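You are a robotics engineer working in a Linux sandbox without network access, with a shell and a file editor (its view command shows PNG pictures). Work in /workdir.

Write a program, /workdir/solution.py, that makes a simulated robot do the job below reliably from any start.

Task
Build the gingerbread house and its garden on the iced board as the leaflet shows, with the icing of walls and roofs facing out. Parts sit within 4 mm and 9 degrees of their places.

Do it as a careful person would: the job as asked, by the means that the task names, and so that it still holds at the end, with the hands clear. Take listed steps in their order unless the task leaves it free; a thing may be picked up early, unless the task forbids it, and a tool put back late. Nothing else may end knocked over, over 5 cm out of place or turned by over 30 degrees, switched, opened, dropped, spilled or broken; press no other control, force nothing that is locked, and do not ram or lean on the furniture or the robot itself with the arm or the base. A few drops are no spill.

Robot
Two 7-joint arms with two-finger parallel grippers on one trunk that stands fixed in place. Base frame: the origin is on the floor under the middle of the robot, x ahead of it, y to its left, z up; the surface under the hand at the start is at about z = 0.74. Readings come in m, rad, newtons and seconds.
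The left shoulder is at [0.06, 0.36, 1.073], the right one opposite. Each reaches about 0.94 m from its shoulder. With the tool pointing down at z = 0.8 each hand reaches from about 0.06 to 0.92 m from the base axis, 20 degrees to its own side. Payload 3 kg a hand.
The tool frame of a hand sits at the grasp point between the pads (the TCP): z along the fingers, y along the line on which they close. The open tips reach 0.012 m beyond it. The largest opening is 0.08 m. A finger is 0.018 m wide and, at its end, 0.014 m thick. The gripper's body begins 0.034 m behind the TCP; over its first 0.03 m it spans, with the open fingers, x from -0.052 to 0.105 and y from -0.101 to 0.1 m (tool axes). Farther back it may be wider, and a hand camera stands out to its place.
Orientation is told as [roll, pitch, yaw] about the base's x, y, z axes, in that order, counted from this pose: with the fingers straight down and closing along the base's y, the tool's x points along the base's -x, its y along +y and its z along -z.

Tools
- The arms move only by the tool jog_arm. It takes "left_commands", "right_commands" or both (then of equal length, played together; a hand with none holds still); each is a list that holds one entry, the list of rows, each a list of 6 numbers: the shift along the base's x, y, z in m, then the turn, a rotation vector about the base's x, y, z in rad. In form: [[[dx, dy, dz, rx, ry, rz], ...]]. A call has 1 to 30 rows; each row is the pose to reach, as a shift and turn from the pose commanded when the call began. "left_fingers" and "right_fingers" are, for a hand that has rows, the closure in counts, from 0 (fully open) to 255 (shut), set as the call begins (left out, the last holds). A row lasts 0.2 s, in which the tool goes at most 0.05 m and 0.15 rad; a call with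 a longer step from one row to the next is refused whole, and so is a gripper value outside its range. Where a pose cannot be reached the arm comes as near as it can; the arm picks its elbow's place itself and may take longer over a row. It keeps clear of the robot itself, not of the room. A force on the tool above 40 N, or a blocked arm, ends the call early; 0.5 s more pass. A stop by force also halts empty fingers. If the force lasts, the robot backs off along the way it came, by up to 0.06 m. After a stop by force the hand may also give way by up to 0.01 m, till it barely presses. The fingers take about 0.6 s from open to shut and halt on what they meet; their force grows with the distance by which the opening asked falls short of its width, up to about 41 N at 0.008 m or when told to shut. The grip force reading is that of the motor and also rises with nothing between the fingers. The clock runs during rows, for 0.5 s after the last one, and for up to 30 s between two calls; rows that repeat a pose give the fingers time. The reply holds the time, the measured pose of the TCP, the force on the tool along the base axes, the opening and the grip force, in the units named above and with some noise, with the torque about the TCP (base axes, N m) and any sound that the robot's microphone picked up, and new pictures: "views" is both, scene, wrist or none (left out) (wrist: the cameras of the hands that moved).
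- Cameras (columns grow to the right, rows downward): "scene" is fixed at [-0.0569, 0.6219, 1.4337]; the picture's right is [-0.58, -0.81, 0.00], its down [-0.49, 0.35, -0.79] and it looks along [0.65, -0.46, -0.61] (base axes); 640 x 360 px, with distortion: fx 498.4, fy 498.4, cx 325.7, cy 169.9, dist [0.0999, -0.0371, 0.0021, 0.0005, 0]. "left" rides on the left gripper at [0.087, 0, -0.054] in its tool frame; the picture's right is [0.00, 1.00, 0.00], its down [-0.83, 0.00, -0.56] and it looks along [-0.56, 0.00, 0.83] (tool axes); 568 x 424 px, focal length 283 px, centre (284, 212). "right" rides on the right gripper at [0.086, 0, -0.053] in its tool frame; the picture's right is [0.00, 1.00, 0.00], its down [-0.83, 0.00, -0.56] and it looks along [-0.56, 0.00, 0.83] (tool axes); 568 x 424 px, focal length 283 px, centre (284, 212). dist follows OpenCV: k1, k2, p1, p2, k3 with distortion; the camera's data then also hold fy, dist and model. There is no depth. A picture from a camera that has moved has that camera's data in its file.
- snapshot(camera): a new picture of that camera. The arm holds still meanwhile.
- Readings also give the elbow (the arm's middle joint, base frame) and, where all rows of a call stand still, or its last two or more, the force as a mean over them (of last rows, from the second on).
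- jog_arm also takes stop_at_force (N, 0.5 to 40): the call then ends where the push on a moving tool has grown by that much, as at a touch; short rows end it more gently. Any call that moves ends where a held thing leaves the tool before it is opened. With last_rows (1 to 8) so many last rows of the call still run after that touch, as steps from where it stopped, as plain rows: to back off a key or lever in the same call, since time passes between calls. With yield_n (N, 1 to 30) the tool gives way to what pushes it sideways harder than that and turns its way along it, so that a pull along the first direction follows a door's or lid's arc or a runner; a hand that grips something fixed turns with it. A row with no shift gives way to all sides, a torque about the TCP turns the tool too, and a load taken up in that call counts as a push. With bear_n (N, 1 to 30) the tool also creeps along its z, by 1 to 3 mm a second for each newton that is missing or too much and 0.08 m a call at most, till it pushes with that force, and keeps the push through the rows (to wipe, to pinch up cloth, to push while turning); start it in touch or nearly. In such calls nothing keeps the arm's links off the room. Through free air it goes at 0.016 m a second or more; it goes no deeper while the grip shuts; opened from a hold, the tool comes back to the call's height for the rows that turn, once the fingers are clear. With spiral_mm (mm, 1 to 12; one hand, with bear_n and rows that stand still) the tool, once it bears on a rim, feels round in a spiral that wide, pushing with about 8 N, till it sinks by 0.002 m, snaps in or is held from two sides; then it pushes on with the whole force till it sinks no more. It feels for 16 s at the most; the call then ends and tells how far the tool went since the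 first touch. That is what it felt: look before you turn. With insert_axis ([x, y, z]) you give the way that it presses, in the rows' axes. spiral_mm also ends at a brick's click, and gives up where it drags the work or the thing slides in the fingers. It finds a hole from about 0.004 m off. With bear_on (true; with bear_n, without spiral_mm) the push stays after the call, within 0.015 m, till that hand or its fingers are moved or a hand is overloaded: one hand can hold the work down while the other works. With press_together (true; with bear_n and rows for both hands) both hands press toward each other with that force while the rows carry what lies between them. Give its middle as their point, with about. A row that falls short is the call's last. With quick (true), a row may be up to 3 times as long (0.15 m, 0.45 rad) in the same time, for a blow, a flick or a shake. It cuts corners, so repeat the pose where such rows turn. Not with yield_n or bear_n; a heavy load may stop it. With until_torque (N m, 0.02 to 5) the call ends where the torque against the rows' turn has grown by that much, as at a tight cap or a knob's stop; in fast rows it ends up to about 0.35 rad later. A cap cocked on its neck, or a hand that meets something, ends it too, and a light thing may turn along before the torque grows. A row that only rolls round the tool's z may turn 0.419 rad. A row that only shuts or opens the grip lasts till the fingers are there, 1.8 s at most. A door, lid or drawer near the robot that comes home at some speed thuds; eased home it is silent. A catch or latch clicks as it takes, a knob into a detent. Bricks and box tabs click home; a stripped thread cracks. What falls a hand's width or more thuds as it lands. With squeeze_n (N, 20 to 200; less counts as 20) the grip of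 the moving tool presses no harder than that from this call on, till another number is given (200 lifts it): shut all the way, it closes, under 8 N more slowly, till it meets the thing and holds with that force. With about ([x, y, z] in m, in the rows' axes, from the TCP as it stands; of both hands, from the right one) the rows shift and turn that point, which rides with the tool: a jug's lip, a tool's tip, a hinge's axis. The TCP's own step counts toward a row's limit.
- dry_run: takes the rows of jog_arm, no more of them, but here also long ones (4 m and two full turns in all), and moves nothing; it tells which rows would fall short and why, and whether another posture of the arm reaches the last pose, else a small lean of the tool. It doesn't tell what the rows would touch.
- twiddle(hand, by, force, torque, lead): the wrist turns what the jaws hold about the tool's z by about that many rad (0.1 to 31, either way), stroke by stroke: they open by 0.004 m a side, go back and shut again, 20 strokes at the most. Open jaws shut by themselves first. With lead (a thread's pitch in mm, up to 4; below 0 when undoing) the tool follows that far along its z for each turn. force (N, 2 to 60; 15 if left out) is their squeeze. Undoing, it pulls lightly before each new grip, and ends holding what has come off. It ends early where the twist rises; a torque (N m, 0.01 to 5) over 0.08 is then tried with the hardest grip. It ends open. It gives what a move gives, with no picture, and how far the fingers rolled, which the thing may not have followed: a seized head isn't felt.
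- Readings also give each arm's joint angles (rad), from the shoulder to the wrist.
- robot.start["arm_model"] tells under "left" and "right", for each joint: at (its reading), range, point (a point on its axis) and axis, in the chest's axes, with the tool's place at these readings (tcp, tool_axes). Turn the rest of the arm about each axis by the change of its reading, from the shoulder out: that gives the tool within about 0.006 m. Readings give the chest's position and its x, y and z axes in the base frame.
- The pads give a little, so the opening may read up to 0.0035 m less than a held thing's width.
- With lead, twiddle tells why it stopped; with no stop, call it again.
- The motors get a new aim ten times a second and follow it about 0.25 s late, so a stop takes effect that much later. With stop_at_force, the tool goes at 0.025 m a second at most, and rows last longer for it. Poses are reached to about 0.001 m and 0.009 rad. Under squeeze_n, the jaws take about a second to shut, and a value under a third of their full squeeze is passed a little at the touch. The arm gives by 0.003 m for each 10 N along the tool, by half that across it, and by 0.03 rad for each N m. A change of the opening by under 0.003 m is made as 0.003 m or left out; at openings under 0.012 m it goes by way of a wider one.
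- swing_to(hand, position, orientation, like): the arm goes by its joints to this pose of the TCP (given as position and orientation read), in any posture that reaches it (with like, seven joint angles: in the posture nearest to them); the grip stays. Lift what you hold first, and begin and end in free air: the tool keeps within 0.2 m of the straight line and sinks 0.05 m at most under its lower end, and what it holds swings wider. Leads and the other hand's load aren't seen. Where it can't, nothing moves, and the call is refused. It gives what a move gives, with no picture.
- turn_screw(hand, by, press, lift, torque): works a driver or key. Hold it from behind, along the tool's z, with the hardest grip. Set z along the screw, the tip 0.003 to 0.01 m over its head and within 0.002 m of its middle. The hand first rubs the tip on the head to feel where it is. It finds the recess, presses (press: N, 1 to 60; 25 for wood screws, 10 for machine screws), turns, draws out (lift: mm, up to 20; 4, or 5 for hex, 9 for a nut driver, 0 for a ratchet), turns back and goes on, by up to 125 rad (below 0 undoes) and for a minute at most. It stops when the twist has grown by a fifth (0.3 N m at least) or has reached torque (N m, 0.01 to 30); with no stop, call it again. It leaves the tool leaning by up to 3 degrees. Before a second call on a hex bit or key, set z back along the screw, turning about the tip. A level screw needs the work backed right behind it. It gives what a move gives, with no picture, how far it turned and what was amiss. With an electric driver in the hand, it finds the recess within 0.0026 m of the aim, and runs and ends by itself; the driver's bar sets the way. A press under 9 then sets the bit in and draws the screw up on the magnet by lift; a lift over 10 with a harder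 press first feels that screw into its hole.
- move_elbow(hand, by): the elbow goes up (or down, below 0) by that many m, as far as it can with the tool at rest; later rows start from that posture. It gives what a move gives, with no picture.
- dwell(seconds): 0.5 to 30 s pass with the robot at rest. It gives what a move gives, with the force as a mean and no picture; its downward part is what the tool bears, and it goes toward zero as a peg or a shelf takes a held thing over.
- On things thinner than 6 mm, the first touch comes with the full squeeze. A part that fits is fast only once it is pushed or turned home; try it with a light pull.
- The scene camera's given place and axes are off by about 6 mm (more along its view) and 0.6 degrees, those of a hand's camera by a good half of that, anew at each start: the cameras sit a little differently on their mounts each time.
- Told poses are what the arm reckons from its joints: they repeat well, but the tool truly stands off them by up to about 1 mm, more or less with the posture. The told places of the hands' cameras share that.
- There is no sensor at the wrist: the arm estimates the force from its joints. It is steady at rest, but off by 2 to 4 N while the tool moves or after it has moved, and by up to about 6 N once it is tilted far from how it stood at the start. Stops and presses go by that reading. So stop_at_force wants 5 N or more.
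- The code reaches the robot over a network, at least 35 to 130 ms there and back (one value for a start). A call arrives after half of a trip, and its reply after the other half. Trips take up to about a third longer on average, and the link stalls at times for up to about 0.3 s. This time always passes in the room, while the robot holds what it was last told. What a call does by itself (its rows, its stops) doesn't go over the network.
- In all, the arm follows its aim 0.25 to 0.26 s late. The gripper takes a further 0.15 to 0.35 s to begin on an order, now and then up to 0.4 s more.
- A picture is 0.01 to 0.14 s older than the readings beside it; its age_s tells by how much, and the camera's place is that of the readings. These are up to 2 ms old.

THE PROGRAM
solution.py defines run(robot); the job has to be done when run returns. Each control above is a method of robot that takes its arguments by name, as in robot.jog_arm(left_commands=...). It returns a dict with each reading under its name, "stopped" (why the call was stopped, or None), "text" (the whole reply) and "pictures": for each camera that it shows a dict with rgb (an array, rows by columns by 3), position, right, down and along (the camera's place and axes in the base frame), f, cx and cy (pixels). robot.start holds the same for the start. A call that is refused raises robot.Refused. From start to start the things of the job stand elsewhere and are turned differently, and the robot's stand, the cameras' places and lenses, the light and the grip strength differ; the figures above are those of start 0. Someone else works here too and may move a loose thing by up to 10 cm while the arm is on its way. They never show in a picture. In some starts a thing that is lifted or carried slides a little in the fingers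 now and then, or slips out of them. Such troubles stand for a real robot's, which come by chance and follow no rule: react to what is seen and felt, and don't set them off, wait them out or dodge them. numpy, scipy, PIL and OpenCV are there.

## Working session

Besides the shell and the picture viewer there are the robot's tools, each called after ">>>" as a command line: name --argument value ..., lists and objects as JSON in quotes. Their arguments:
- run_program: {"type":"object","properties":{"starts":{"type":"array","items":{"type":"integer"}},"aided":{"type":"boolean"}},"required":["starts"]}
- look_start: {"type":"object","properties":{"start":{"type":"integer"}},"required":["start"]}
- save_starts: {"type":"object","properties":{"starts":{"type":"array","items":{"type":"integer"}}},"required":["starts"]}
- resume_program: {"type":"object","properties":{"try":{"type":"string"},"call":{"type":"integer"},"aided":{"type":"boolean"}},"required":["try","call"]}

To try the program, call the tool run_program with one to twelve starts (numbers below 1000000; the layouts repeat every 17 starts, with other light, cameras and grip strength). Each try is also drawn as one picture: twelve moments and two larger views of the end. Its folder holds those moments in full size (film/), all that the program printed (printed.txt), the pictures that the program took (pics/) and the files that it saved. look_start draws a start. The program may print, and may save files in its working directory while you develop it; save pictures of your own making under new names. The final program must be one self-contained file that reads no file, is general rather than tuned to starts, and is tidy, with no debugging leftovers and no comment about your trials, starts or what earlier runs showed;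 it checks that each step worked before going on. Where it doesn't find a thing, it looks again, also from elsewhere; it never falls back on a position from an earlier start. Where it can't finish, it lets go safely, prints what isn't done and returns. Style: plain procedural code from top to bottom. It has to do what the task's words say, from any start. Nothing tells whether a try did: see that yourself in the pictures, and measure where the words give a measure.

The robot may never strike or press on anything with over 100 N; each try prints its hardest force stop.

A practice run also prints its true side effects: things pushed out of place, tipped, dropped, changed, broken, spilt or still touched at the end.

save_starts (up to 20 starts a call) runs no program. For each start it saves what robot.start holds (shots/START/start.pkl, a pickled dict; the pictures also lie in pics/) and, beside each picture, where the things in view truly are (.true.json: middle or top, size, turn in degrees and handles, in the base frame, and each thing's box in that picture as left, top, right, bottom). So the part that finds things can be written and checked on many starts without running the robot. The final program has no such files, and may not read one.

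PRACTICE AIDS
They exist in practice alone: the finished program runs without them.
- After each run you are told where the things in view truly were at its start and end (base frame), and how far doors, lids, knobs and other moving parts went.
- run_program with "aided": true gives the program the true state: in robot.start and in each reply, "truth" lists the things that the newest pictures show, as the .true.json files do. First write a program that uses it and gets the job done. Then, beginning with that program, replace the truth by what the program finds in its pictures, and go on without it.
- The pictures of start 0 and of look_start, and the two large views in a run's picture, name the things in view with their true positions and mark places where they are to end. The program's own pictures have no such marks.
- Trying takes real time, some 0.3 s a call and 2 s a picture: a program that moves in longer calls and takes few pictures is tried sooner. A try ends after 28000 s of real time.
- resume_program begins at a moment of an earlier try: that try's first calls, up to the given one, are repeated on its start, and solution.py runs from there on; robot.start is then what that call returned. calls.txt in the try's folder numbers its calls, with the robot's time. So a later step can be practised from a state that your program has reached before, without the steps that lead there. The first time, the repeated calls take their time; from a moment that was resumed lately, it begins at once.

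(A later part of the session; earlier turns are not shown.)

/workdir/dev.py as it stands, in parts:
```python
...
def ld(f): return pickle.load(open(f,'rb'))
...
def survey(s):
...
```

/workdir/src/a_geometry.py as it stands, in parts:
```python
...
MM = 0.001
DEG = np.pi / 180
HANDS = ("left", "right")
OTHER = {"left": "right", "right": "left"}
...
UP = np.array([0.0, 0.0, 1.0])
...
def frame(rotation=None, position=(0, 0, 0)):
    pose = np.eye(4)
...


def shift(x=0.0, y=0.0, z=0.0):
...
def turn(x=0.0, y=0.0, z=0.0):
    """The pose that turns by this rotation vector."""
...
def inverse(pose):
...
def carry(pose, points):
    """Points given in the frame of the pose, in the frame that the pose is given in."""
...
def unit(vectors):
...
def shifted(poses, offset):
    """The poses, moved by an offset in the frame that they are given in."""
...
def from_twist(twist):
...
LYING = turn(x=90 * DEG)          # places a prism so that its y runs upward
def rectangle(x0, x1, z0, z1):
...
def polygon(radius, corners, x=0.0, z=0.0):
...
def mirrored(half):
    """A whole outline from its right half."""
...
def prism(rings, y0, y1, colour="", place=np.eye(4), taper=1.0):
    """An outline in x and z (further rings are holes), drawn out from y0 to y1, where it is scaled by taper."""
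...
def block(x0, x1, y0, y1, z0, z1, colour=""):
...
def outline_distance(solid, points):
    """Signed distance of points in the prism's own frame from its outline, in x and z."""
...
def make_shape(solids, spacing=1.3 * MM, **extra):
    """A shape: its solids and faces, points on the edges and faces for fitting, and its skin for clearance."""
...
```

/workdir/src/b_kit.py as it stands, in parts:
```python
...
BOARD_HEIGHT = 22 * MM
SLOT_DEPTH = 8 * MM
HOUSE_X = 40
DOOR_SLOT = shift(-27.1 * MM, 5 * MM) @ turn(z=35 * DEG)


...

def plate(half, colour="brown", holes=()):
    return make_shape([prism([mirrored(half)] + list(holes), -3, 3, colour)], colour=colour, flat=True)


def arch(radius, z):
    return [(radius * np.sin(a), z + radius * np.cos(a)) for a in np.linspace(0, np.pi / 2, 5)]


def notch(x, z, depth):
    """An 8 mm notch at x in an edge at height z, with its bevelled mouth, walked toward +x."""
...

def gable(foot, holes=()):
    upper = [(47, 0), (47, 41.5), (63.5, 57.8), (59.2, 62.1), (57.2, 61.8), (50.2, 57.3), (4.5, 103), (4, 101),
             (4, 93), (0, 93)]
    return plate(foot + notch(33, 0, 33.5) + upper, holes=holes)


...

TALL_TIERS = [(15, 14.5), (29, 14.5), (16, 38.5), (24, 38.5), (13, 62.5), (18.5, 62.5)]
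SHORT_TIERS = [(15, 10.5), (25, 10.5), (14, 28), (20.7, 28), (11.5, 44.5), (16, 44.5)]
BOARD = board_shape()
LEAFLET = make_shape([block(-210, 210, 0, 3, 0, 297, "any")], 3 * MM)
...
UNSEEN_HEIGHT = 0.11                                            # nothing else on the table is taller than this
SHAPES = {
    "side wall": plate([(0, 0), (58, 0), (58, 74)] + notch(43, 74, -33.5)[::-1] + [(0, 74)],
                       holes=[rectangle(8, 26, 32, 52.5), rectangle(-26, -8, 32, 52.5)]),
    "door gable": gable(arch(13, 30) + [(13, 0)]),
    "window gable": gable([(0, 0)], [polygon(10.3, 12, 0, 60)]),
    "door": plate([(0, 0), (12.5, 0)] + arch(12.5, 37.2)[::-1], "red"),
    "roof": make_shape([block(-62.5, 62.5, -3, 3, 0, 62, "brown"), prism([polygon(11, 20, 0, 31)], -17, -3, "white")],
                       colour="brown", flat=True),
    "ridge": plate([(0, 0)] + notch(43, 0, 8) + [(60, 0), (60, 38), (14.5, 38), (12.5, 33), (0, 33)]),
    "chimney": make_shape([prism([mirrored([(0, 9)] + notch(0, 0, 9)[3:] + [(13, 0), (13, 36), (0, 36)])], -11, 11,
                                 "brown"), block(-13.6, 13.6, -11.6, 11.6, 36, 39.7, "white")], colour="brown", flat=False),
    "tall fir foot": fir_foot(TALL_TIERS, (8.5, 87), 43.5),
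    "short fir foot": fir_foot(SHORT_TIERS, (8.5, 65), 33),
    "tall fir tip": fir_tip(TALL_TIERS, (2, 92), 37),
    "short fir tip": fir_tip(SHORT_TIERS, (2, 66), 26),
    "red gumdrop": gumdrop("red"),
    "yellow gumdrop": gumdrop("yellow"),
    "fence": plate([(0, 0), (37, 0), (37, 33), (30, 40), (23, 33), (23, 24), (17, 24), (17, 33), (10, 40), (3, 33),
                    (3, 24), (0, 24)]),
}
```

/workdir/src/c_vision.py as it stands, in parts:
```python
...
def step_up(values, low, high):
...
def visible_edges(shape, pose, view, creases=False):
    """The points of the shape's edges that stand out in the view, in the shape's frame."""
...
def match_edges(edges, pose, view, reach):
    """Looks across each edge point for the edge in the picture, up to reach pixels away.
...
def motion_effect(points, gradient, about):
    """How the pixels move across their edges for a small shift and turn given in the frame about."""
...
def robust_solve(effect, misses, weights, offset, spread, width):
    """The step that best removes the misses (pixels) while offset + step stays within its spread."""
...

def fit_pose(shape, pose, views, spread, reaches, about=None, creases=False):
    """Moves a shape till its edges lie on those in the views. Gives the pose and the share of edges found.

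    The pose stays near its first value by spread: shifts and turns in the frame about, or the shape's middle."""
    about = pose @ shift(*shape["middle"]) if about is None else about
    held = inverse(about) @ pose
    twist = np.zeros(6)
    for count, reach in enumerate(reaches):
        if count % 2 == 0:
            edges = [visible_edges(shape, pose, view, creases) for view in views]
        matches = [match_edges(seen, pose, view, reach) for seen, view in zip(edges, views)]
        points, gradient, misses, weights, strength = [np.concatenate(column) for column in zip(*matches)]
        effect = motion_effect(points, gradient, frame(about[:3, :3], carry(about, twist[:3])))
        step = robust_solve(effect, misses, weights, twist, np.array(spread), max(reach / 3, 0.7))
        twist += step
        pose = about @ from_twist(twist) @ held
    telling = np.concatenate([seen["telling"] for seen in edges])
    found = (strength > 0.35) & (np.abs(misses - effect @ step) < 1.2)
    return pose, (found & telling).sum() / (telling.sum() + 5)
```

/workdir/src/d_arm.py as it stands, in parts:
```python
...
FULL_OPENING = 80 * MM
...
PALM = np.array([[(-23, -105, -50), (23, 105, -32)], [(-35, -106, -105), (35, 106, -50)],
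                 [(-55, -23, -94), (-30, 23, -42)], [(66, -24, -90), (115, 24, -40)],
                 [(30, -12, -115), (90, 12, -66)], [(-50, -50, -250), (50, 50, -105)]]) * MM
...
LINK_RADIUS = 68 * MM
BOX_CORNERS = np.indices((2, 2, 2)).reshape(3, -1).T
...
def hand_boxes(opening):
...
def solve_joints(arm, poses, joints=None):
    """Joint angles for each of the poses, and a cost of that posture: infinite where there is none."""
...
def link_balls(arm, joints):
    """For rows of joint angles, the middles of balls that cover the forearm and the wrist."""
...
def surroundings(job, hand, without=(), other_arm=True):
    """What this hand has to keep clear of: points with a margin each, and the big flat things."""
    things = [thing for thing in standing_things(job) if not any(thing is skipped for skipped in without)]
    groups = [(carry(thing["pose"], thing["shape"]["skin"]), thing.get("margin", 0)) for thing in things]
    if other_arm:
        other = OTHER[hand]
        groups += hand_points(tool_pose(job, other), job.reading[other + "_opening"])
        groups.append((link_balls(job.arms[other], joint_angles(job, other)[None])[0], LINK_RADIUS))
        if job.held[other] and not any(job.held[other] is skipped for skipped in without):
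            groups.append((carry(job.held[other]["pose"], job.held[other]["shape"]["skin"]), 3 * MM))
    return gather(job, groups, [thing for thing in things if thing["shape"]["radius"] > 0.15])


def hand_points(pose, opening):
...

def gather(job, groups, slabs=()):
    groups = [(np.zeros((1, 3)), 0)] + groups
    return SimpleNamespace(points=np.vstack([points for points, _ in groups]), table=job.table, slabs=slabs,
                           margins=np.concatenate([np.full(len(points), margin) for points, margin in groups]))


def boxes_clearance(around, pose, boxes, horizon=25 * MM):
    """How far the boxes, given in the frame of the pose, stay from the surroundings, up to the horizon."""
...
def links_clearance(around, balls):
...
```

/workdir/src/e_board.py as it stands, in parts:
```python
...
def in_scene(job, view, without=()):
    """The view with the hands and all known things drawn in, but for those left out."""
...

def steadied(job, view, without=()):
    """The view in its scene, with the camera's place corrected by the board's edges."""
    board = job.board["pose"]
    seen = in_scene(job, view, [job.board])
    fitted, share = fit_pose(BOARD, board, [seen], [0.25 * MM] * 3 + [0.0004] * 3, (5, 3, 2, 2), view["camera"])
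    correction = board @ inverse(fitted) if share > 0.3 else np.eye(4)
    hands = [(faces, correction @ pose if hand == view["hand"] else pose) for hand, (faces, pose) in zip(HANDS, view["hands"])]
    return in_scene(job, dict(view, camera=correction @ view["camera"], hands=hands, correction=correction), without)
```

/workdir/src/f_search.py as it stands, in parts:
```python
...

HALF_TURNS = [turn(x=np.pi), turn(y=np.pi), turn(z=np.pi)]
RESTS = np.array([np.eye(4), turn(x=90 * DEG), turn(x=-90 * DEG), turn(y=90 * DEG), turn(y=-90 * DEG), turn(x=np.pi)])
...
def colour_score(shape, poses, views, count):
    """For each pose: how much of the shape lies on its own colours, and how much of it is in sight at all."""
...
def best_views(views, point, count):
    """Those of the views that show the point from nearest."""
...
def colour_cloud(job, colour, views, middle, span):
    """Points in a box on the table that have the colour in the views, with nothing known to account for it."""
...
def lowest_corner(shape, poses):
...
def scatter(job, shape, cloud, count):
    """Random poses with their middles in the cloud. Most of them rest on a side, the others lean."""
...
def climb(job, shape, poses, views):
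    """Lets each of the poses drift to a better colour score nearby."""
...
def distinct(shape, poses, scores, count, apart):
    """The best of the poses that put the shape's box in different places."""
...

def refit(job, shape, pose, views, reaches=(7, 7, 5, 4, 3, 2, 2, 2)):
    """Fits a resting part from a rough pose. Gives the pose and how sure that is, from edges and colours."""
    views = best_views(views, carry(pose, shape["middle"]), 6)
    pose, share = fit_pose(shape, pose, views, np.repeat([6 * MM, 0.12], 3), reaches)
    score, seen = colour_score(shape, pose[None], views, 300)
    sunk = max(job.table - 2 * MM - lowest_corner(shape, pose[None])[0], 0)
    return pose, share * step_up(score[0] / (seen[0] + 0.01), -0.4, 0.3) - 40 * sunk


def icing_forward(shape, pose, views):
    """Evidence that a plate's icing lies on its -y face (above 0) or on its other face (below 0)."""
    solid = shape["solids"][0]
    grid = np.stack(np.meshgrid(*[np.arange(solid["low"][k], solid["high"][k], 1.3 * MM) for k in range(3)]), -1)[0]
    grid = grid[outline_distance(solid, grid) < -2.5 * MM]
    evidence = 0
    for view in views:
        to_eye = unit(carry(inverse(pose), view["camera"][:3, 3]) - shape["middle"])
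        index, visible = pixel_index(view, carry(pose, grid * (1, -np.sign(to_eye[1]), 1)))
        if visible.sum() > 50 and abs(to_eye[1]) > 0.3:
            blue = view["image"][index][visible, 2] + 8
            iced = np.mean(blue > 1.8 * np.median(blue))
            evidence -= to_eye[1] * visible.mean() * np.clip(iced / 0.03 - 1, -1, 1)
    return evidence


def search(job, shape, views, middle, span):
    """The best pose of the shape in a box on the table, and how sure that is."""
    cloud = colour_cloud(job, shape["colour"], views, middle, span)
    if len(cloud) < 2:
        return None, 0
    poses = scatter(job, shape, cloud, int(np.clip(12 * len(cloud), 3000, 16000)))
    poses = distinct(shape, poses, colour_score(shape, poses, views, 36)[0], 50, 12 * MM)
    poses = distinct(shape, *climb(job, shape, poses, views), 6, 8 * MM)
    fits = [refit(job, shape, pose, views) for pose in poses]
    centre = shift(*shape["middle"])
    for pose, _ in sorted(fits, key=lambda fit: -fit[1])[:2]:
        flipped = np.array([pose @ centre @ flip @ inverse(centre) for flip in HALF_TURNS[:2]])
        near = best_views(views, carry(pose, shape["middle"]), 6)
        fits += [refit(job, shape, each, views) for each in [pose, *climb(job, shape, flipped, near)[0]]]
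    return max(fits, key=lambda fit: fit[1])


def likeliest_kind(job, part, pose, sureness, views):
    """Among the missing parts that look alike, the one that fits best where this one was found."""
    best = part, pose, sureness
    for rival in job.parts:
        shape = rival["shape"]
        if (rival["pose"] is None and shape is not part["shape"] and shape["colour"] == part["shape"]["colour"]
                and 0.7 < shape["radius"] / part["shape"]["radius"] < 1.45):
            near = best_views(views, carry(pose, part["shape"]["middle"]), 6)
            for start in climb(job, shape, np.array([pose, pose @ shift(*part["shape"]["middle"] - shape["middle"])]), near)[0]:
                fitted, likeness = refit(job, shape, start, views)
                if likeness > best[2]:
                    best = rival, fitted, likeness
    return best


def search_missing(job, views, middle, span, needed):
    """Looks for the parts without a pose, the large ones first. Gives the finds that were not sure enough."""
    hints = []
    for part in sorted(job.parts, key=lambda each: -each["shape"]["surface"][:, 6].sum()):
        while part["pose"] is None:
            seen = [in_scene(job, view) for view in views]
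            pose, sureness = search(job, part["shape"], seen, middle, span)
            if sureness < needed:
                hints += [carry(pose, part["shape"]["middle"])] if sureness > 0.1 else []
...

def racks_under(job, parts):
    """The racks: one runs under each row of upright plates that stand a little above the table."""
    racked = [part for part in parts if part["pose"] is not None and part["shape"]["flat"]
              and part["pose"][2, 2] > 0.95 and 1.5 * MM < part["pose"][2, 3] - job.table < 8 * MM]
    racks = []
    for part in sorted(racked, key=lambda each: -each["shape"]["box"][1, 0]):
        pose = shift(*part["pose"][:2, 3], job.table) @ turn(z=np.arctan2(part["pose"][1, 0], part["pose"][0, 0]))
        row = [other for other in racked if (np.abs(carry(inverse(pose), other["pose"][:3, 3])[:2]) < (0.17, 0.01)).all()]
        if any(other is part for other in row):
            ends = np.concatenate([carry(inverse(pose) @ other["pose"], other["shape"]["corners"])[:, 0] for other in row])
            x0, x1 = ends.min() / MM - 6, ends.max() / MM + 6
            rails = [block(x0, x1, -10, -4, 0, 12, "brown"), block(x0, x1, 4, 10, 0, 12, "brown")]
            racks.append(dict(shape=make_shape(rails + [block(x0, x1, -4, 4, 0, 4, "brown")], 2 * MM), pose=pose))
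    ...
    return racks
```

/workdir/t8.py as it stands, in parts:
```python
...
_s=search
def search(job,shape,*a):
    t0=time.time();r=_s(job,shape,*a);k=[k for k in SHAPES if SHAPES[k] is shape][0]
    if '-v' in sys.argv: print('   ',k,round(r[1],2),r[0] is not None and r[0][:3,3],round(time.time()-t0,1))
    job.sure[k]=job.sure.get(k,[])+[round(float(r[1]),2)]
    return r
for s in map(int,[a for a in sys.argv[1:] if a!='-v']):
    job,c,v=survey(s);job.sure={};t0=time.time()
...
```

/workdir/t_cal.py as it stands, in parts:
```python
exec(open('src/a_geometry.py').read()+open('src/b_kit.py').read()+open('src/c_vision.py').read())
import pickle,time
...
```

```bash
cd /workdir; python - <<'E'
s=open('src/c_vision.py').read()
a=s.index("def fit_pose")
s=s[:a]+'''def fit_pose(shape, pose, views, spread, reaches, about=None, creases=False, board=None):
    """Moves a shape till its edges lie on those in the views.

    The pose stays near its first value by spread: shifts and turns in the frame about, or the shape's middle.
    With the board's pose, the cameras may shift a little too, so that the board's edges fit as well.
    Gives the pose, the share of its edges that was found, and the views with their cameras as fitted."""
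    about = pose @ shift(*shape["middle"]) if about is None else about
    held, told = inverse(about) @ pose, views
    twists = np.zeros((1 + len(views), 6))
    spread = np.r_[spread, np.tile(np.repeat([0.3 * MM, 0.0005], 3), len(views)) * (1e-3 if board is None else 1)]
    rims = [visible_edges(BOARD, board, view["for_board"]) for view in views if board is not None]
    for count, reach in enumerate(reaches):
        if count % 2 == 0:
            edges = [visible_edges(shape, pose, view, creases) for view in views]
        jobs = [(k, seen, pose, reach) for k, seen in enumerate(edges)]
        jobs += [(k, seen, board, min(reach, 4)) for k, seen in enumerate(rims)]
        rows = []
        for k, seen, place, wide in jobs:
            points, gradient, *rest = match_edges(seen, place, views[k], wide)
            effect = np.zeros((len(points), len(twists), 6))
            effect[:, 1 + k] = -motion_effect(points, gradient, views[k]["camera"])
            if place is pose:
                effect[:, 0] = motion_effect(points, gradient, shifted(about, about[:3, :3] @ twists[0, :3]))
            rows.append((effect.reshape(len(points), twists.size), *rest, seen["telling"] & (place is pose)))
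        effect, misses, weights, strength, telling = [np.concatenate(column) for column in zip(*rows)]
        step = robust_solve(effect, misses, weights, twists.ravel(), spread, max(reach / 3, 0.7))
        twists += step.reshape(-1, 6)
        pose = about @ from_twist(twists[0]) @ held
        views = [dict(view, camera=view["camera"] @ from_twist(twist)) for view, twist in zip(told, twists[1:])]
    found = (strength > 0.35) & (np.abs(misses - effect @ step) < 1.2)
    return pose, (found & telling).sum() / (telling.sum() + 5), views


'''
s=s.replace("jobs","pairs")
open('src/c_vision.py','w').write(s)
s=open('src/e_board.py').read()
s=s[:s.index("def steadied")]
open('src/e_board.py','w').write(s)
s=open('src/f_search.py').read()
a=s.index("def refit");b=s.index("def icing_forward")
s=s[:a]+'''def judged_fit(shape, pose, views, spread, reaches, **options):
    """A fit, with how sure it is by edges and colours, and its merit against other fits in the same views."""
    pose, share, views = fit_pose(shape, pose, views, spread, reaches, **options)
    score, seen = colour_score(shape, pose[None], views, 600)
    sureness = share * step_up(score[0] / (seen[0] + 0.01), -0.4, 0.3)
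    return SimpleNamespace(pose=pose, sureness=sureness, views=views, seen=seen[0],
                           merit=sureness * max(score[0], 0.01) * shape["surface"][:, 6].sum())


def refit(job, shape, pose, views):
    """Fits a resting part from a rough pose."""
    fit = judged_fit(shape, pose, views, np.repeat([6 * MM, 0.12], 3), (7, 7, 5, 4, 3, 2, 2, 2))
    sunk = step_up(job.table - lowest_corner(shape, fit.pose[None])[0], 2 * MM, 10 * MM)
    fit.sureness, fit.merit = fit.sureness * (1 - sunk), fit.merit * (1 - sunk)
    return fit


'''+s[b:]
a=s.index("def search(");b=s.index("def racks_under")
s=s[:a]+'''def search(job, shape, views, middle, span):
    """The best fit of the shape in a box on the table, or None if its colour is not there."""
    cloud = colour_cloud(job, shape["colour"], views, middle, span)
    if len(cloud) < 2:
        return None
    poses = scatter(job, shape, cloud, int(np.clip(12 * len(cloud), 3000, 16000)))
    poses = distinct(shape, poses, colour_score(shape, poses, views, 36)[0], 50, 12 * MM)
    poses = distinct(shape, *climb(job, shape, poses, views), 6, 8 * MM)
    fits = [refit(job, shape, pose, best_views(views, carry(pose, shape["middle"]), 6)) for pose in poses]
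    best = max(fits, key=lambda fit: fit.sureness * fit.merit)
    centre = shift(*shape["middle"])
    flipped = climb(job, shape, np.array([best.pose @ centre @ flip @ inverse(centre) for flip in HALF_TURNS]), best.views)[0]
    return max([best] + [refit(job, shape, pose, best.views) for pose in (best.pose, *flipped)], key=lambda fit: fit.merit)


def likeliest_part(job, part, fit):
    """Among the missing parts that look alike, the one that fits best where this one was found, with its fit."""
    best = part, fit
    for rival in job.parts:
        shape = rival["shape"]
        if (rival["pose"] is None and shape is not part["shape"] and shape["colour"] == part["shape"]["colour"]
                and 0.7 < shape["radius"] / part["shape"]["radius"] < 1.45):
            starts = np.array([fit.pose, fit.pose @ shift(*part["shape"]["middle"] - shape["middle"])])
            for start in (fit.pose, *climb(job, shape, starts, fit.views)[0]):
                other = refit(job, shape, start, fit.views)
                if other.merit > best[1].merit:
                    best = rival, other
    return best


def search_missing(job, views, middle, span, needed):
    """Looks for the parts without a pose, the large ones first. Gives the places of finds that were not sure enough."""
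    hints = []
    for part in sorted(job.parts, key=lambda each: -each["shape"]["surface"][:, 6].sum()):
        while part["pose"] is None:
            seen = [in_scene(job, view) for view in views]
            fit = search(job, part["shape"], seen, middle, span)
            if fit is None or fit.sureness < needed:
                hints += [carry(fit.pose, part["shape"]["middle"])] if fit and fit.sureness > 0.1 else []
                break
            found, fit = likeliest_part(job, part, fit)
            turned = found["shape"]["plate"] and icing_forward(found["shape"], fit.pose, seen) < 0
            found["pose"] = fit.pose @ turn(z=np.pi * turned)
    return hints


'''+s[b:]
s=s.replace('part["shape"]["flat"]','part["shape"]["plate"]').replace("HALF_TURNS = [turn(x=np.pi), turn(y=np.pi), turn(z=np.pi)]","HALF_TURNS = [turn(x=np.pi), turn(y=np.pi), turn(y=np.pi / 2)]")
s=s.replace("HALF_TURNS","FLIPS")
open('src/f_search.py','w').write(s)

s=open('src/b_kit.py').read()
a=s.index("def plate(");b=s.index("def arch(")
s=s[:a]+'''def across(*points):
    """Pinches from the left edge to the right edge at these points (x, z) of the right edge."""
    return [((-x, 0, z), (x, 0, z)) for x, z in points]


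def both_sides(*pinches):
    """Pinches in a plate's plane, each from a point (x, z) to another, and their mirror images."""
    return list({((s * x0, 0, z0), (s * x1, 0, z1)) for x0, z0, x1, z1 in pinches for s in (1, -1)})


def plate(half, pinches, colour="brown", holes=(), twins=()):
    """A plate. Pinches are pairs of points on its rim for the fingers, and twins are poses that serve as well."""
    return make_shape([prism([mirrored(half)] + list(holes), -3, 3, colour)], colour=colour, plate=True,
                      pinches=sorted(pinches), twins=[np.eye(4), *twins])


'''+s[b:]
a=s.index("def gable(");b=s.index("TALL_TIERS =")
s=s[:a]+'''def gable(foot, holes=(), pinches=()):
    upper = [(47, 0), (47, 41.5), (63.5, 57.8), (59.2, 62.1), (57.2, 61.8), (50.2, 57.3), (4.5, 103), (4, 101),
             (4, 93), (0, 93)]
    return plate(foot + notch(33, 0, 33.5) + upper, both_sides((45.5, -1.5, 59.2, 62.1), *pinches), holes=holes)


def fir_tip(tiers, top, cut):
    return plate([(0, cut)] + notch(0, 0, cut)[3:] + [(15, 0)] + tiers + [top, (0, top[1])],
                 across(*tiers[1::2]), "green", twins=[ABOUT_FACE])


def fir_foot(tiers, prong, cut):
    raised = [(x, z + 8) for x, z in tiers]
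    return plate([(0, 0), (15, 0)] + raised + [prong] + notch(0, prong[1], cut - prong[1])[:2:-1] + [(0, cut)],
                 across((15, 8), *raised[1::2]), "green", twins=[ABOUT_FACE])


def gumdrop(colour):
    return make_shape([prism([polygon(8.6, 20)], 0, 18, colour, LYING), prism([polygon(8.6, 20)], 18, 24.4, colour, LYING, 0.63)],
                      colour=colour, plate=False, pinches=across((8.6, 5), (8.6, 10), (8.6, 14)),
                      twins=[turn(z=angle * DEG) for angle in range(0, 360, 20)])


def roof():
    knob = [((11 * np.cos(a), -10, 31 + 11 * np.sin(a)), (-11 * np.cos(a), -10, 31 - 11 * np.sin(a)))
            for a in np.arange(0, 180, 30) * DEG]
    return make_shape([block(-62.5, 62.5, -3, 3, 0, 62, "brown"), prism([polygon(11, 20, 0, 31)], -17, -3, "white")],
                      colour="brown", plate=False, pinches=knob + both_sides((0, 0, 0, 62), (25, 0, 25, 62)),
                      twins=[np.eye(4), shift(z=62 * MM) @ turn(y=np.pi)])


def chimney():
    body = prism([mirrored([(0, 9)] + notch(0, 0, 9)[3:] + [(13, 0), (13, 36), (0, 36)])], -11, 11, "brown")
    pinches = across((13, 10), (13, 22), (13.6, 32)) + [((0, -y, z), (0, y, z)) for y, z in ((11, 16), (11, 24), (11.6, 32))]
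    return make_shape([body, block(-13.6, 13.6, -11.6, 11.6, 36, 39.7, "white")], colour="brown", plate=False,
                      pinches=pinches + [((0, 0, 0), (0, 0, 39.7))], twins=[np.eye(4), ABOUT_FACE])


'''+s[b:]
a=s.index("SHAPES = {")
s=s[:a]+'''SHAPES = {
    "side wall": plate([(0, 0), (58, 0), (58, 74)] + notch(43, 74, -33.5)[::-1] + [(0, 74)],
                       both_sides((0, 0, 0, 74), (14, 0, 14, 74), (28, 0, 28, 74), (52, 0, 52, 74)),
                       holes=[rectangle(8, 26, 32, 52.5), rectangle(-26, -8, 32, 52.5)]),
    "door gable": gable(arch(13, 30) + [(13, 0)], pinches=[(13, 18, 47, 18), (13, 8, 47, 8)]),
    "window gable": gable([(0, 0)], [polygon(10.3, 12, 0, 60)]),
    "door": plate([(0, 0), (12.5, 0)] + arch(12.5, 37.2)[::-1],
                  across((12.5, 10), (12.5, 20), (12.5, 32)) + both_sides((0, 0, 0, 49.7)), "red", twins=[ABOUT_FACE]),
    "roof": roof(),
    "ridge": plate([(0, 0)] + notch(43, 0, 8) + [(60, 0), (60, 38), (14.5, 38), (12.5, 33), (0, 33)],
                   both_sides((0, 0, 0, 33), (25, 0, 25, 38), (52, 0, 52, 38)), twins=[ABOUT_FACE]),
    "chimney": chimney(),
    "tall fir foot": fir_foot(TALL_TIERS, (8.5, 87), 43.5),
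    "short fir foot": fir_foot(SHORT_TIERS, (8.5, 65), 33),
    "tall fir tip": fir_tip(TALL_TIERS, (2, 92), 37),
    "short fir tip": fir_tip(SHORT_TIERS, (2, 66), 26),
    "red gumdrop": gumdrop("red"),
    "yellow gumdrop": gumdrop("yellow"),
    "fence": plate([(0, 0), (37, 0), (37, 33), (30, 40), (23, 33), (23, 24), (17, 24), (17, 33), (10, 40), (3, 33),
                    (3, 24), (0, 24)], both_sides((10, 0, 10, 40), (30, 0, 30, 40)) + across((37, 12), (37, 24)),
                   twins=[ABOUT_FACE]),
}


def step(name, kind, place, heading, rise, rests_on=(), lean=0):
    """A step of the leaflet: a part's place on the board, and from how high it has to come straight down."""
    pose = shift(*np.array(place) * MM) @ turn(z=heading * DEG) @ turn(x=lean * DEG)
    return dict(name=name, kind=kind, pose=pose, rise=rise * MM, rests_on=rests_on)


WALLS, GABLES = ("left wall", "right wall"), ("front gable", "rear gable")
STEPS = [
    step("left wall", "side wall", (HOUSE_X, 33, -8), 180, 8),
    step("right wall", "side wall", (HOUSE_X, -33, -8), 0, 8),
    step("rear gable", "window gable", (HOUSE_X + 43, 0, 0), 90, 66, WALLS),
    step("front gable", "door gable", (HOUSE_X - 43, 0, 0), -90, 66, WALLS),
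    step("door", "door", (-27.1, 5, -8), 35, 8),
    step("left roof", "roof", (HOUSE_X, 52, 59.8), 180, 8, GABLES, -45),
    step("right roof", "roof", (HOUSE_X, -52, 59.8), 0, 8, GABLES, -45),
    step("ridge", "ridge", (HOUSE_X, 0, 85), 0, 21, GABLES),
    step("chimney", "chimney", (HOUSE_X, 0, 109), 90, 14, ("ridge",)),
    step("tall fir foot", "tall fir foot", (HOUSE_X, 108, -8), -90, 8),
    step("short fir foot", "short fir foot", (HOUSE_X, -108, -8), -90, 8),
    step("tall fir tip", "tall fir tip", (HOUSE_X, 108, 0), 0, 79, ("tall fir foot",)),
    step("short fir tip", "short fir tip", (HOUSE_X, -108, 0), 0, 57, ("short fir foot",)),
    step("left red gumdrop", "red gumdrop", (-58, 30, -8), 0, 8),
    step("right red gumdrop", "red gumdrop", (-58, -30, -8), 0, 8),
    step("left yellow gumdrop", "yellow gumdrop", (-92, 30, -8), 0, 8),
    step("right yellow gumdrop", "yellow gumdrop", (-92, -30, -8), 0, 8),
    step("left fence", "fence", (-90, 93, -8), -90, 8),
    step("right fence", "fence", (-90, -93, -8), -90, 8),
]


'''
s=s.replace("HOUSE_X = 40\n","HOUSE_X = 40\nABOUT_FACE = turn(z=np.pi)\n")
open('src/b_kit.py','w').write(s)
s=open('t8.py').read()
a=s.index("    t0=time.time();r=_s");b=s.index("for s in map")
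s=s[:a]+"""    r=_s(job,shape,*a);k=[k for k in SHAPES if SHAPES[k] is shape][0]
    job.sure[k]=job.sure.get(k,[])+[round(float(r.sureness),2) if r else 0]
    return r
"""+s[b:]
open('t8.py','w').write(s)
E
cat > src/g_plan.py <<'E'
# ---------------------------------------------------------------------------------------------------
# Choosing grips. A grip is the tool's pose in the part's frame; a hold is a hand with a grip.
# ---------------------------------------------------------------------------------------------------

STAND_OFF = 55 * MM               # how far back along the fingers a hand waits and looks before it grips
SPARE = 12 * MM                   # how much wider than the part the fingers open to take it
RELEASE = 7 * MM                  # and to let it go
HOVER = 20 * MM                   # how far a carried part stays above the height from which it goes straight down
PAD = np.stack(np.meshgrid(np.linspace(-8, 8, 7), 0, np.linspace(-9, 9, 7)), -1).reshape(-1, 3) * MM


def tool_frames(closing):
    """The tool's rotations that close along this line, one for each way of coming at it."""
    first = unit(np.cross(closing, (0, 1, 0) if abs(closing[1]) < 0.9 else (1, 0, 0)))
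    for angle in np.arange(0, 360, 15) * DEG:
        z = np.cos(angle) * first + np.sin(angle) * np.cross(closing, first)
        for y in (closing, -closing):
            yield np.c_[np.cross(y, z), y, z]


def face_grips(shape):
    """Grips on a plate's two faces, with their widths and costs."""
    solid = shape["solids"][0]
    for rotation in tool_frames(np.array([0.0, 1.0, 0.0])):
        local = (shape["skin"] - shape["middle"]) @ rotation
        for side in np.arange(-7, 8) * 9 * MM:
            strip = local[np.abs(local[:, 0] - side) < 6 * MM, 2]
            for depth in (2, 7, 13, 20) if len(strip) else ():
                grip = frame(rotation, shape["middle"] + rotation @ (side, 0, strip.min() + depth * MM))
                cover = np.mean(outline_distance(solid, carry(grip, PAD)) < 0)
                if cover > 0.4:
                    yield grip, 6 * MM, 1.2 * (1 - cover) ** 2 + 0.025 * max(13 - depth, 0) + 4 * abs(side)


def pinch_grips(shape):
    """Grips on the shape's pinches, with their widths and costs."""
    for a, b in np.array(shape["pinches"]) * MM:
        on_rim = abs(a[1]) < MM and shape["box"][1, 1] < 4 * MM
        for rotation in tool_frames(unit(b - a)):
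            depths = [(0, 3), (0, -1), (0, -4.5)]
            if on_rim and abs(rotation[1, 2]) > 0.8:
                slant = rotation[1, 0] * np.sign(rotation[1, 2])
                lowest = 10.5 * abs(rotation[1, 2]) + 9 * abs(slant)
                side = -6 * np.sign(slant) * (abs(slant) > 0.1)
                depths.append((side, (2.1 - lowest - side * slant) / abs(rotation[1, 2])))
            for side, depth in depths:
                grip = frame(rotation, (a + b) / 2 + rotation @ (side, 0, depth) * MM)
                lever = np.linalg.norm(np.cross((a + b) / 2 - shape["middle"], rotation[:, 1]))
                yield grip, np.linalg.norm(b - a), 0.8 * on_rim + 0.07 * (3 - depth) + 0.05 * abs(side) + 6 * lever


def grips_of(shape):
    """All grips in which the hand touches the shape with its pads only."""
    if "grips" not in shape:
        own = SimpleNamespace(points=shape["skin"], margins=np.zeros(len(shape["skin"])), table=-1, slabs=())
        options = list(pinch_grips(shape)) + (list(face_grips(shape)) if shape["plate"] else [])
        kept = [(grip, width, cost) for grip, width, cost in options
                if boxes_clearance(own, grip, hand_boxes(width + 2 * MM), MM) > 0.4 * MM
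                and boxes_clearance(own, grip @ shift(z=-12 * MM), hand_boxes(min(width + SPARE, FULL_OPENING)), 2 * MM) > MM]
        shape["grips"] = SimpleNamespace(**dict(zip(("poses", "widths", "costs"), map(np.array, zip(*kept)))))
    return shape["grips"]


def near(around, point, radius):
    keep = np.linalg.norm(around.points - point, axis=1) < radius + around.margins
    keep[0] = True
    return SimpleNamespace(points=around.points[keep], margins=around.margins[keep], table=around.table, slabs=around.slabs)


def stop_clearance(around, tool, width, spare, lift):
    """The hand's clearance where it takes or leaves a part: on its way in and out, and while it lifts the part."""
    wide, shut = hand_boxes(min(width + spare, FULL_OPENING)), hand_boxes(width)
    tests = [(tool, wide)] + [(tool @ shift(z=-back), wide) for back in (12 * MM, 30 * MM, STAND_OFF)]
    tests += [(shifted(tool, lift * share), shut) for share in (0.25, 0.6, 1)]
    least = np.inf
    for pose, boxes in tests:
        least = min(least, boxes_clearance(around, pose, boxes, 8 * MM))
        if least < 0:
            break
    return least


def holds_at(job, hand, grips, options, around, spare, needed=0.6 * MM):
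    """For each grip that serves at one of the options (a pose of the part, its lift and a cost): the best such hold."""
    poses, lifts, costs = map(np.array, zip(*options))
    tools = (poses[:, None] @ grips.poses).reshape(-1, 4, 4)
    option, grip = np.divmod(np.arange(len(tools)), len(grips.poses))
    lowest = tools[:, 2, 3] + (tools[:, 2, :3] @ PALM[:, BOX_CORNERS, [0, 1, 2]].reshape(-1, 3).T).min(1)
    keep = np.flatnonzero((tools[:, 2, 2] < 0.1) & (lowest > job.table) & (tools[:, 2, 3] > job.table + 10 * MM))
    cost = np.full(len(tools), np.inf)
    joints = np.zeros((len(tools), 7))
    if len(keep):
        joints[keep], strain = solve_joints(job.arms[hand], tools[keep])
        cost[keep] = costs[option[keep]] + 0.6 * strain + 0.7 * (1 + tools[keep, 2, 2])
    for moved in (tools @ shift(z=-STAND_OFF), shifted(tools, lifts[option])):
        keep = np.flatnonzero(np.isfinite(cost))
        if len(keep):
            cost[keep] += 0.1 * solve_joints(job.arms[hand], moved[keep], joints[keep])[1]
    around = near(around, poses[0][:3, 3], 0.35)
    balls = link_balls(job.arms[hand], joints)
    holds, tried = {}, np.zeros(len(grips.poses), int)
    for k in np.argsort(cost)[:np.isfinite(cost).sum()]:
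        g = grip[k]
        if (g in holds and (cost[k] + grips.costs[g] > holds[g].cost or tried[g] > 4)):
            continue
        gap = stop_clearance(around, tools[k], grips.widths[g], spare, lifts[option[k]])
        if gap > needed and links_clearance(around, balls[k]) > 5 * MM:
            tried[g] += 1
            total = cost[k] + grips.costs[g] + 1.2 * (1 - gap / (8 * MM)) ** 3
            if g not in holds or total < holds[g].cost:
                holds[g] = SimpleNamespace(hand=hand, index=g, grip=grips.poses[g], width=grips.widths[g], cost=total,
                                           pose=poses[option[k]], lift=lifts[option[k]], option=option[k], gap=gap)
    return holds


def source_options(job, part):
    """The poses in which the resting part can be taken. An upright plate may be tipped a little by the fingers."""
    pose, shape = part["pose"], part["shape"]
    if len(shape["twins"]) > 2 and pose[2, 2] < 0.9:
        pose = pose @ turn(z=np.arctan2(-pose[2, 0], pose[2, 1]))
    rise = max([10 * MM] + [each["rise"] for each in STEPS if each["kind"] == part["kind"]
                            and np.linalg.norm((job.board["pose"] @ each["pose"] - pose)[:2, 3]) < 0.03]) + HOVER
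    if not (shape["plate"] and pose[2, 2] > 0.93):
        return [(pose @ twin, rise * UP, 0) for twin in (shape["twins"] if not shape["plate"] else [np.eye(4)])]
    upright = pose @ turn(x=np.arctan2(-pose[2, 1], pose[2, 2]))
    tipped = [(upright @ turn(x=angle * DEG), 0.1 * abs(angle) + 0.02 * abs(angle * DEG - np.arctan2(pose[2, 1], pose[2, 2])) / DEG)
              for angle in ((0, -5, 5, -9, 9) if rise < 2 * HOVER else (0,))]
    return [(each, rise * each[:3, 2], cost) for each, cost in tipped]


def goal_options(step, goal, shape):
    """The poses in which the part may be let go. A gumdrop may fall the last bit into its hole."""
    falls = (0, 2 * MM, 4 * MM) if len(shape["twins"]) > 2 else (0,)
    return [(shifted(goal @ twin, fall * UP), (step["rise"] + HOVER - fall) * UP, 100 * fall + 0.4 * (k > 0 and shape["plate"]))
            for k, twin in enumerate(shape["twins"]) for fall in falls]


def hands_fit_together(giver, taker):
    """Whether both hands have room on the part, also while the one comes and the other goes."""
    if giver.grip[:3, 2] @ taker.grip[:3, 2] > 0.6:
        return False
    for still, moving in ((giver, taker), (taker, giver)):
        around = gather(-1, hand_points(still.grip, min(still.width + SPARE, FULL_OPENING)))
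        boxes = hand_boxes(min(moving.width + SPARE, FULL_OPENING))
        if any(boxes_clearance(around, moving.grip @ shift(z=-back), boxes, 5 * MM) < 3 * MM for back in (0, 0.02, STAND_OFF)):
            return False
    return True


def find_meeting(job, part, giver, taker, around):
    """A pose of the part, low over a free place, at which it can pass from one hold to the other, with its cost."""
    if not hands_fit_together(giver, taker):
        return None
    shape, count = part["shape"], 6000
    poses = np.tile(np.eye(4), (count, 1, 1))
    poses[:, :3, :3] = Rotation.from_quat(job.random.normal(size=(count, 4))).as_matrix()
    spots = carry(job.board["pose"], job.random.uniform((-0.11, -0.32, 0.04), (0, 0.32, 0.24), (count, 3)))
    poses = shifted(poses, spots) @ shift(*-shape["middle"])
    fingers = {hold.hand: (poses @ hold.grip)[:, :3, 2] for hold in (giver, taker)}
    keep = (np.maximum(fingers["left"][:, 2], fingers["right"][:, 2]) < 0.25) & (fingers["left"][:, 1] < fingers["right"][:, 1])
    poses, spots = poses[keep], spots[keep]
    standing = around.points[around.points[:, 2] > job.table + BOARD_HEIGHT + 4 * MM][::20]
    crowd = np.exp(-np.sum((spots[:, None, :2] - standing[:, :2]) ** 2, 2) / 0.07 ** 2).max(1, initial=0)
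    cost, balls = 4 * (spots[:, 2] - job.table) + crowd, {}
    for hold in (giver, taker) if len(poses) else ():
        joints, strain = solve_joints(job.arms[hold.hand], poses @ hold.grip)
        cost += strain + 0.3 * (1 + fingers[hold.hand][keep, 2])
        cost += 0.3 * solve_joints(job.arms[hold.hand], poses @ hold.grip @ shift(z=-STAND_OFF), joints)[1]
        balls[hold.hand] = link_balls(job.arms[hold.hand], joints)
    for k in np.argsort(cost)[:min(np.isfinite(cost).sum(), 60)]:
        gaps = [boxes_clearance(around, poses[k], shape["box"][None])]
        for hold, other in ((giver, taker), (taker, giver)):
            tool = poses[k] @ hold.grip
            arm = gather(job.table, [(balls[other.hand][k], LINK_RADIUS + 20 * MM)])
            for zone in (around, arm):
                gaps += [boxes_clearance(zone, tool @ shift(z=-back), hand_boxes(FULL_OPENING)) for back in (0, STAND_OFF)]
                gaps.append(links_clearance(zone, balls[hold.hand][k]))
        if min(gaps) > 20 * MM:
            return SimpleNamespace(taker=taker, pose=poses[k], cost=cost[k])
    return None


def varied(holds, count):
    """The cheapest of the holds that differ clearly from each other."""
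    kept = []
    for hold in sorted(holds, key=lambda each: each.cost):
        if len(kept) < count and not any(other.hand == hold.hand and np.abs(other.grip - hold.grip)[:3, :3].max() < 0.3
                                         and np.abs(other.grip - hold.grip)[:3, 3].max() < 14 * MM for other in kept):
            kept.append(hold)
    return kept


def find_plans(job, part, step, goal, holding=None):
    """Ways to bring the part to its goal, best first. Each is a first hold, and the last hold or a meeting of the hands."""
    shape, grips = part["shape"], grips_of(part["shape"])
    around = surroundings(job, "left", [part], other_arm=False)
    goals = goal_options(step, goal, shape)
    if holding:
        own = SimpleNamespace(poses=holding.grip[None], widths=np.array([holding.width]), costs=np.zeros(1))
        for end in holds_at(job, holding.hand, own, goals, around, RELEASE, -0.5 * MM).values():
            yield SimpleNamespace(first=holding, last=end, meeting=None)
        starts = [holding]
    ends = {hand: holds_at(job, hand, grips, goals, around, RELEASE) for hand in HANDS}
    if not holding:
        starts = [hold for hand in HANDS for hold in holds_at(job, hand, grips, source_options(job, part), around, SPARE).values()]
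        direct = [(start.cost + ends[start.hand][start.index].cost - 0.5 * grips.costs[start.index], k)
                  for k, start in enumerate(starts) if start.index in ends[start.hand]]
        for _, k in sorted(direct)[:6]:
            yield SimpleNamespace(first=starts[k], last=ends[starts[k].hand][starts[k].index], meeting=None)
    starts = varied(starts, 40)
    ends = varied([hold for hand in HANDS for hold in ends[hand].values()], 60)
    pairs = sorted(((a, b) for a in starts for b in ends if a.hand != b.hand), key=lambda pair: pair[0].cost + pair[1].cost)
    for giver, taker in pairs[:600]:
        meeting = find_meeting(job, part, giver, taker, around)
        if meeting:
            yield SimpleNamespace(first=giver, last=None, meeting=meeting)
    for hand in HANDS:
        givers, takers = [[hold for hold in holds if hold.hand == hand][:8] for holds in (starts, ends)]
        between = [SimpleNamespace(hand=OTHER[hand], grip=grip, width=width, cost=cost)
                   for grip, width, cost in zip(grips.poses, grips.widths, grips.costs)]
        for middle in varied(between, 150) if givers and takers else ():
            if any(hands_fit_together(giver, middle) for giver in givers) and any(
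                    find_meeting(job, part, middle, taker, around) for taker in takers):
                for giver in givers:
                    meeting = find_meeting(job, part, giver, middle, around)
                    if meeting:
                        yield SimpleNamespace(first=giver, last=None, meeting=meeting)
                        break


E
sed -i 's/return gather(job, groups,/return gather(job.table, groups,/; s/^def gather(job, groups/def gather(table, groups/; s/for points, _ in groups\]), table=job.table/for points, _ in groups]), table=table/' src/d_arm.py
cat > t10.py <<'E'
exec(open('dev.py').read())
import sys
def desc(h,base=None):
    T=h.pose@h.grip if base is None else base@h.grip
    return f"{h.hand[0]} w{h.width*1000:.0f} p{(h.grip[:3,3]*1000).round().astype(int)} z{T[:3,2].round(2)} c{h.cost:.1f}"+(f" g{h.gap*1000:.1f} o{h.option}" if hasattr(h,'gap') else '')
for s in map(int,sys.argv[1:]):
    job,c,v=survey(s);F=ld(f'found{s}.pkl');job.fixtures.append(dict(shape=LEAFLET,pose=F[-1][1],margin=3*MM))
    job.parts=[dict(kind=k,shape=SHAPES[k],pose=T) for k,T in F[:-1]];job.fixtures+=racks_under(job,job.parts)
    for st in STEPS:
        goal=job.board['pose']@st['pose'];t0=time.time()
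        part=min([p for p in job.parts if p['kind']==st['kind'] and 'done' not in p],key=lambda p:np.linalg.norm((p['pose']-goal)[:3,3]-(0,np.sign(st['pose'][1,3]),0)))
        P=next(find_plans(job,part,st,goal),None)
        print(s,st['name'][:14],len(grips_of(part['shape']).poses),f'{time.time()-t0:.0f}s',P and (desc(P.first)+' > '+(desc(P.last)[-40:] if P.last else 'MEET '+desc(P.meeting.taker,P.meeting.pose)+str(carry(inverse(job.board['pose']),P.meeting.pose[:3,3])))))
        part['pose']=goal;part['done']=1
E
export OMP_NUM_THREADS=1 OPENBLAS_NUM_THREADS=1; (python t8.py 7 0 3 > o1 2>&1 &  python t8.py 9 14 > o2 2>&1; wait); cat o1 o2 | grep -v leaflet; python t10.py 9
```

```text
   ['fence 1.6mm 6deg'] {'fence': [0.63, 0.73], 'short f': [0.43, 0.69]} 39
   ['door 0.9mm 179deg', 'chimney 1.9mm 3deg', 'fence 1.6mm 5deg', 'fence 2.2mm 8deg'] {'tall fi': [0.63], 'door': [0.64]} 36
   ['short fir tip 1.0mm 6deg', 'fence 1.7mm 6deg', 'fence 2.2mm 180deg'] {'window ': [0.61], 'tall fi': [0.63], 'chimney': [0.38, 0.38], 'short f': [0.63], 'door': [0.63]} 35
   ['fence 0.5mm 5deg'] {'chimney': [0.32, 0.64]} 39
   ['door 1.9mm 4deg', 'fence 1.8mm 4deg', 'fence 1.4mm 3deg'] {'chimney': [0.36, 0.65], 'door': [0.56]} 36
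9 left wall 2364 9s l w6 p[-54   0  61] z[-0. -0. -1.] c0.4 g8.0 o0 > -54   0  61] z[-0.  0. -1.] c0.4 g8.0 o0
9 right wall 2364 8s l w6 p[-34   0  61] z[-0.   -0.26 -0.97] c0.4 g7.5 o0 > 0  61] z[ 0.26 -0.   -0.97] c0.5 g8.0 o0
9 rear gable 1632 5s None
9 front gable 1933 7s l w6 p[ 9  0 85] z[-0.    0.27 -0.96] c0.4 g8.0 o0 >  0 85] z[ 0.    0.26 -0.97] c0.0 g8.0 o0
9 door 1332 4s l w6 p[-7  0 45] z[ 0.01 -0.71 -0.71] c1.0 g8.0 o0 >  0 45] z[ 0.58  0.4  -0.71] c1.5 g2.8 o0
9 left roof 284 2s l w22 p[  0 -14  31] z[-0.  0. -1.] c0.7 g7.7 o1 > 4  31] z[-0.   -0.71 -0.71] c0.8 g8.0 o0
9 right roof 284 2s l w62 p[ 0 -8 31] z[ 0. -0. -1.] c2.2 g1.6 o1 > -8 31] z[ 0.    0.71 -0.71] c2.0 g8.0 o0
9 ridge 1792 9s l w6 p[-27   0  36] z[ 0.   -0.01 -1.  ] c0.6 g8.0 o0 > -27   0  36] z[-0.  0. -1.] c0.7 g4.7 o0
9 chimney 950 4s l w26 p[ 0  0 19] z[ 0.01  0.   -1.  ] c0.1 g8.0 o0 >  p[ 0  0 19] z[-0.  0. -1.] c0.0 g8.0 o0
9 tall fir foot 1433 5s l w6 p[ 0  0 74] z[ 0.    0.03 -1.  ] c0.2 g8.0 o0 >  p[ 0  0 74] z[-0.  0. -1.] c0.2 g8.0 o0
9 short fir foot 1116 5s r w6 p[11  0 33] z[-0.    0.5  -0.86] c0.2 g7.1 o0 >  0 33] z[ 0.    0.5  -0.87] c0.4 g8.0 o0
9 tall fir tip 1333 3s l w37 p[ 0  0 63] z[ 0.26 -0.01 -0.97] c1.2 g8.0 o0 >  0 63] z[-0.   -0.26 -0.97] c1.6 g8.0 o1
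9 short fir tip 1076 3s r w32 p[ 0 -2 48] z[ 0.5   0.01 -0.87] c2.2 g8.0 o0 > -2 48] z[ 0.    0.5  -0.87] c1.7 g8.0 o0
9 left red gumdr 432 34s None
9 right red gumd 432 41s None
9 left yellow gu 432 42s r w17 p[ 0  1 18] z[ 0.05  0.25 -0.97] c0.6 g5.6 o8 > 1 18] z[ 0.22  0.13 -0.97] c1.5 g1.9 o20
9 right yellow g 432 44s r w17 p[ 0  1 18] z[ 0.29  0.07 -0.95] c0.6 g6.1 o16 > 1 18] z[ 0.22 -0.13 -0.97] c1.5 g1.9 o11
9 left fence 1878 13s l w6 p[-9  0 27] z[-0.    0.02 -1.  ] c0.2 g8.0 o0 >  p[-9  0 27] z[-0.  0. -1.] c0.2 g6.1 o0
9 right fence 1878 11s r w6 p[ 9  0 27] z[ 0.    0.01 -1.  ] c0.1 g8.0 o0 >  p[ 9  0 27] z[-0.  0. -1.] c0.1 g8.0 o0
```

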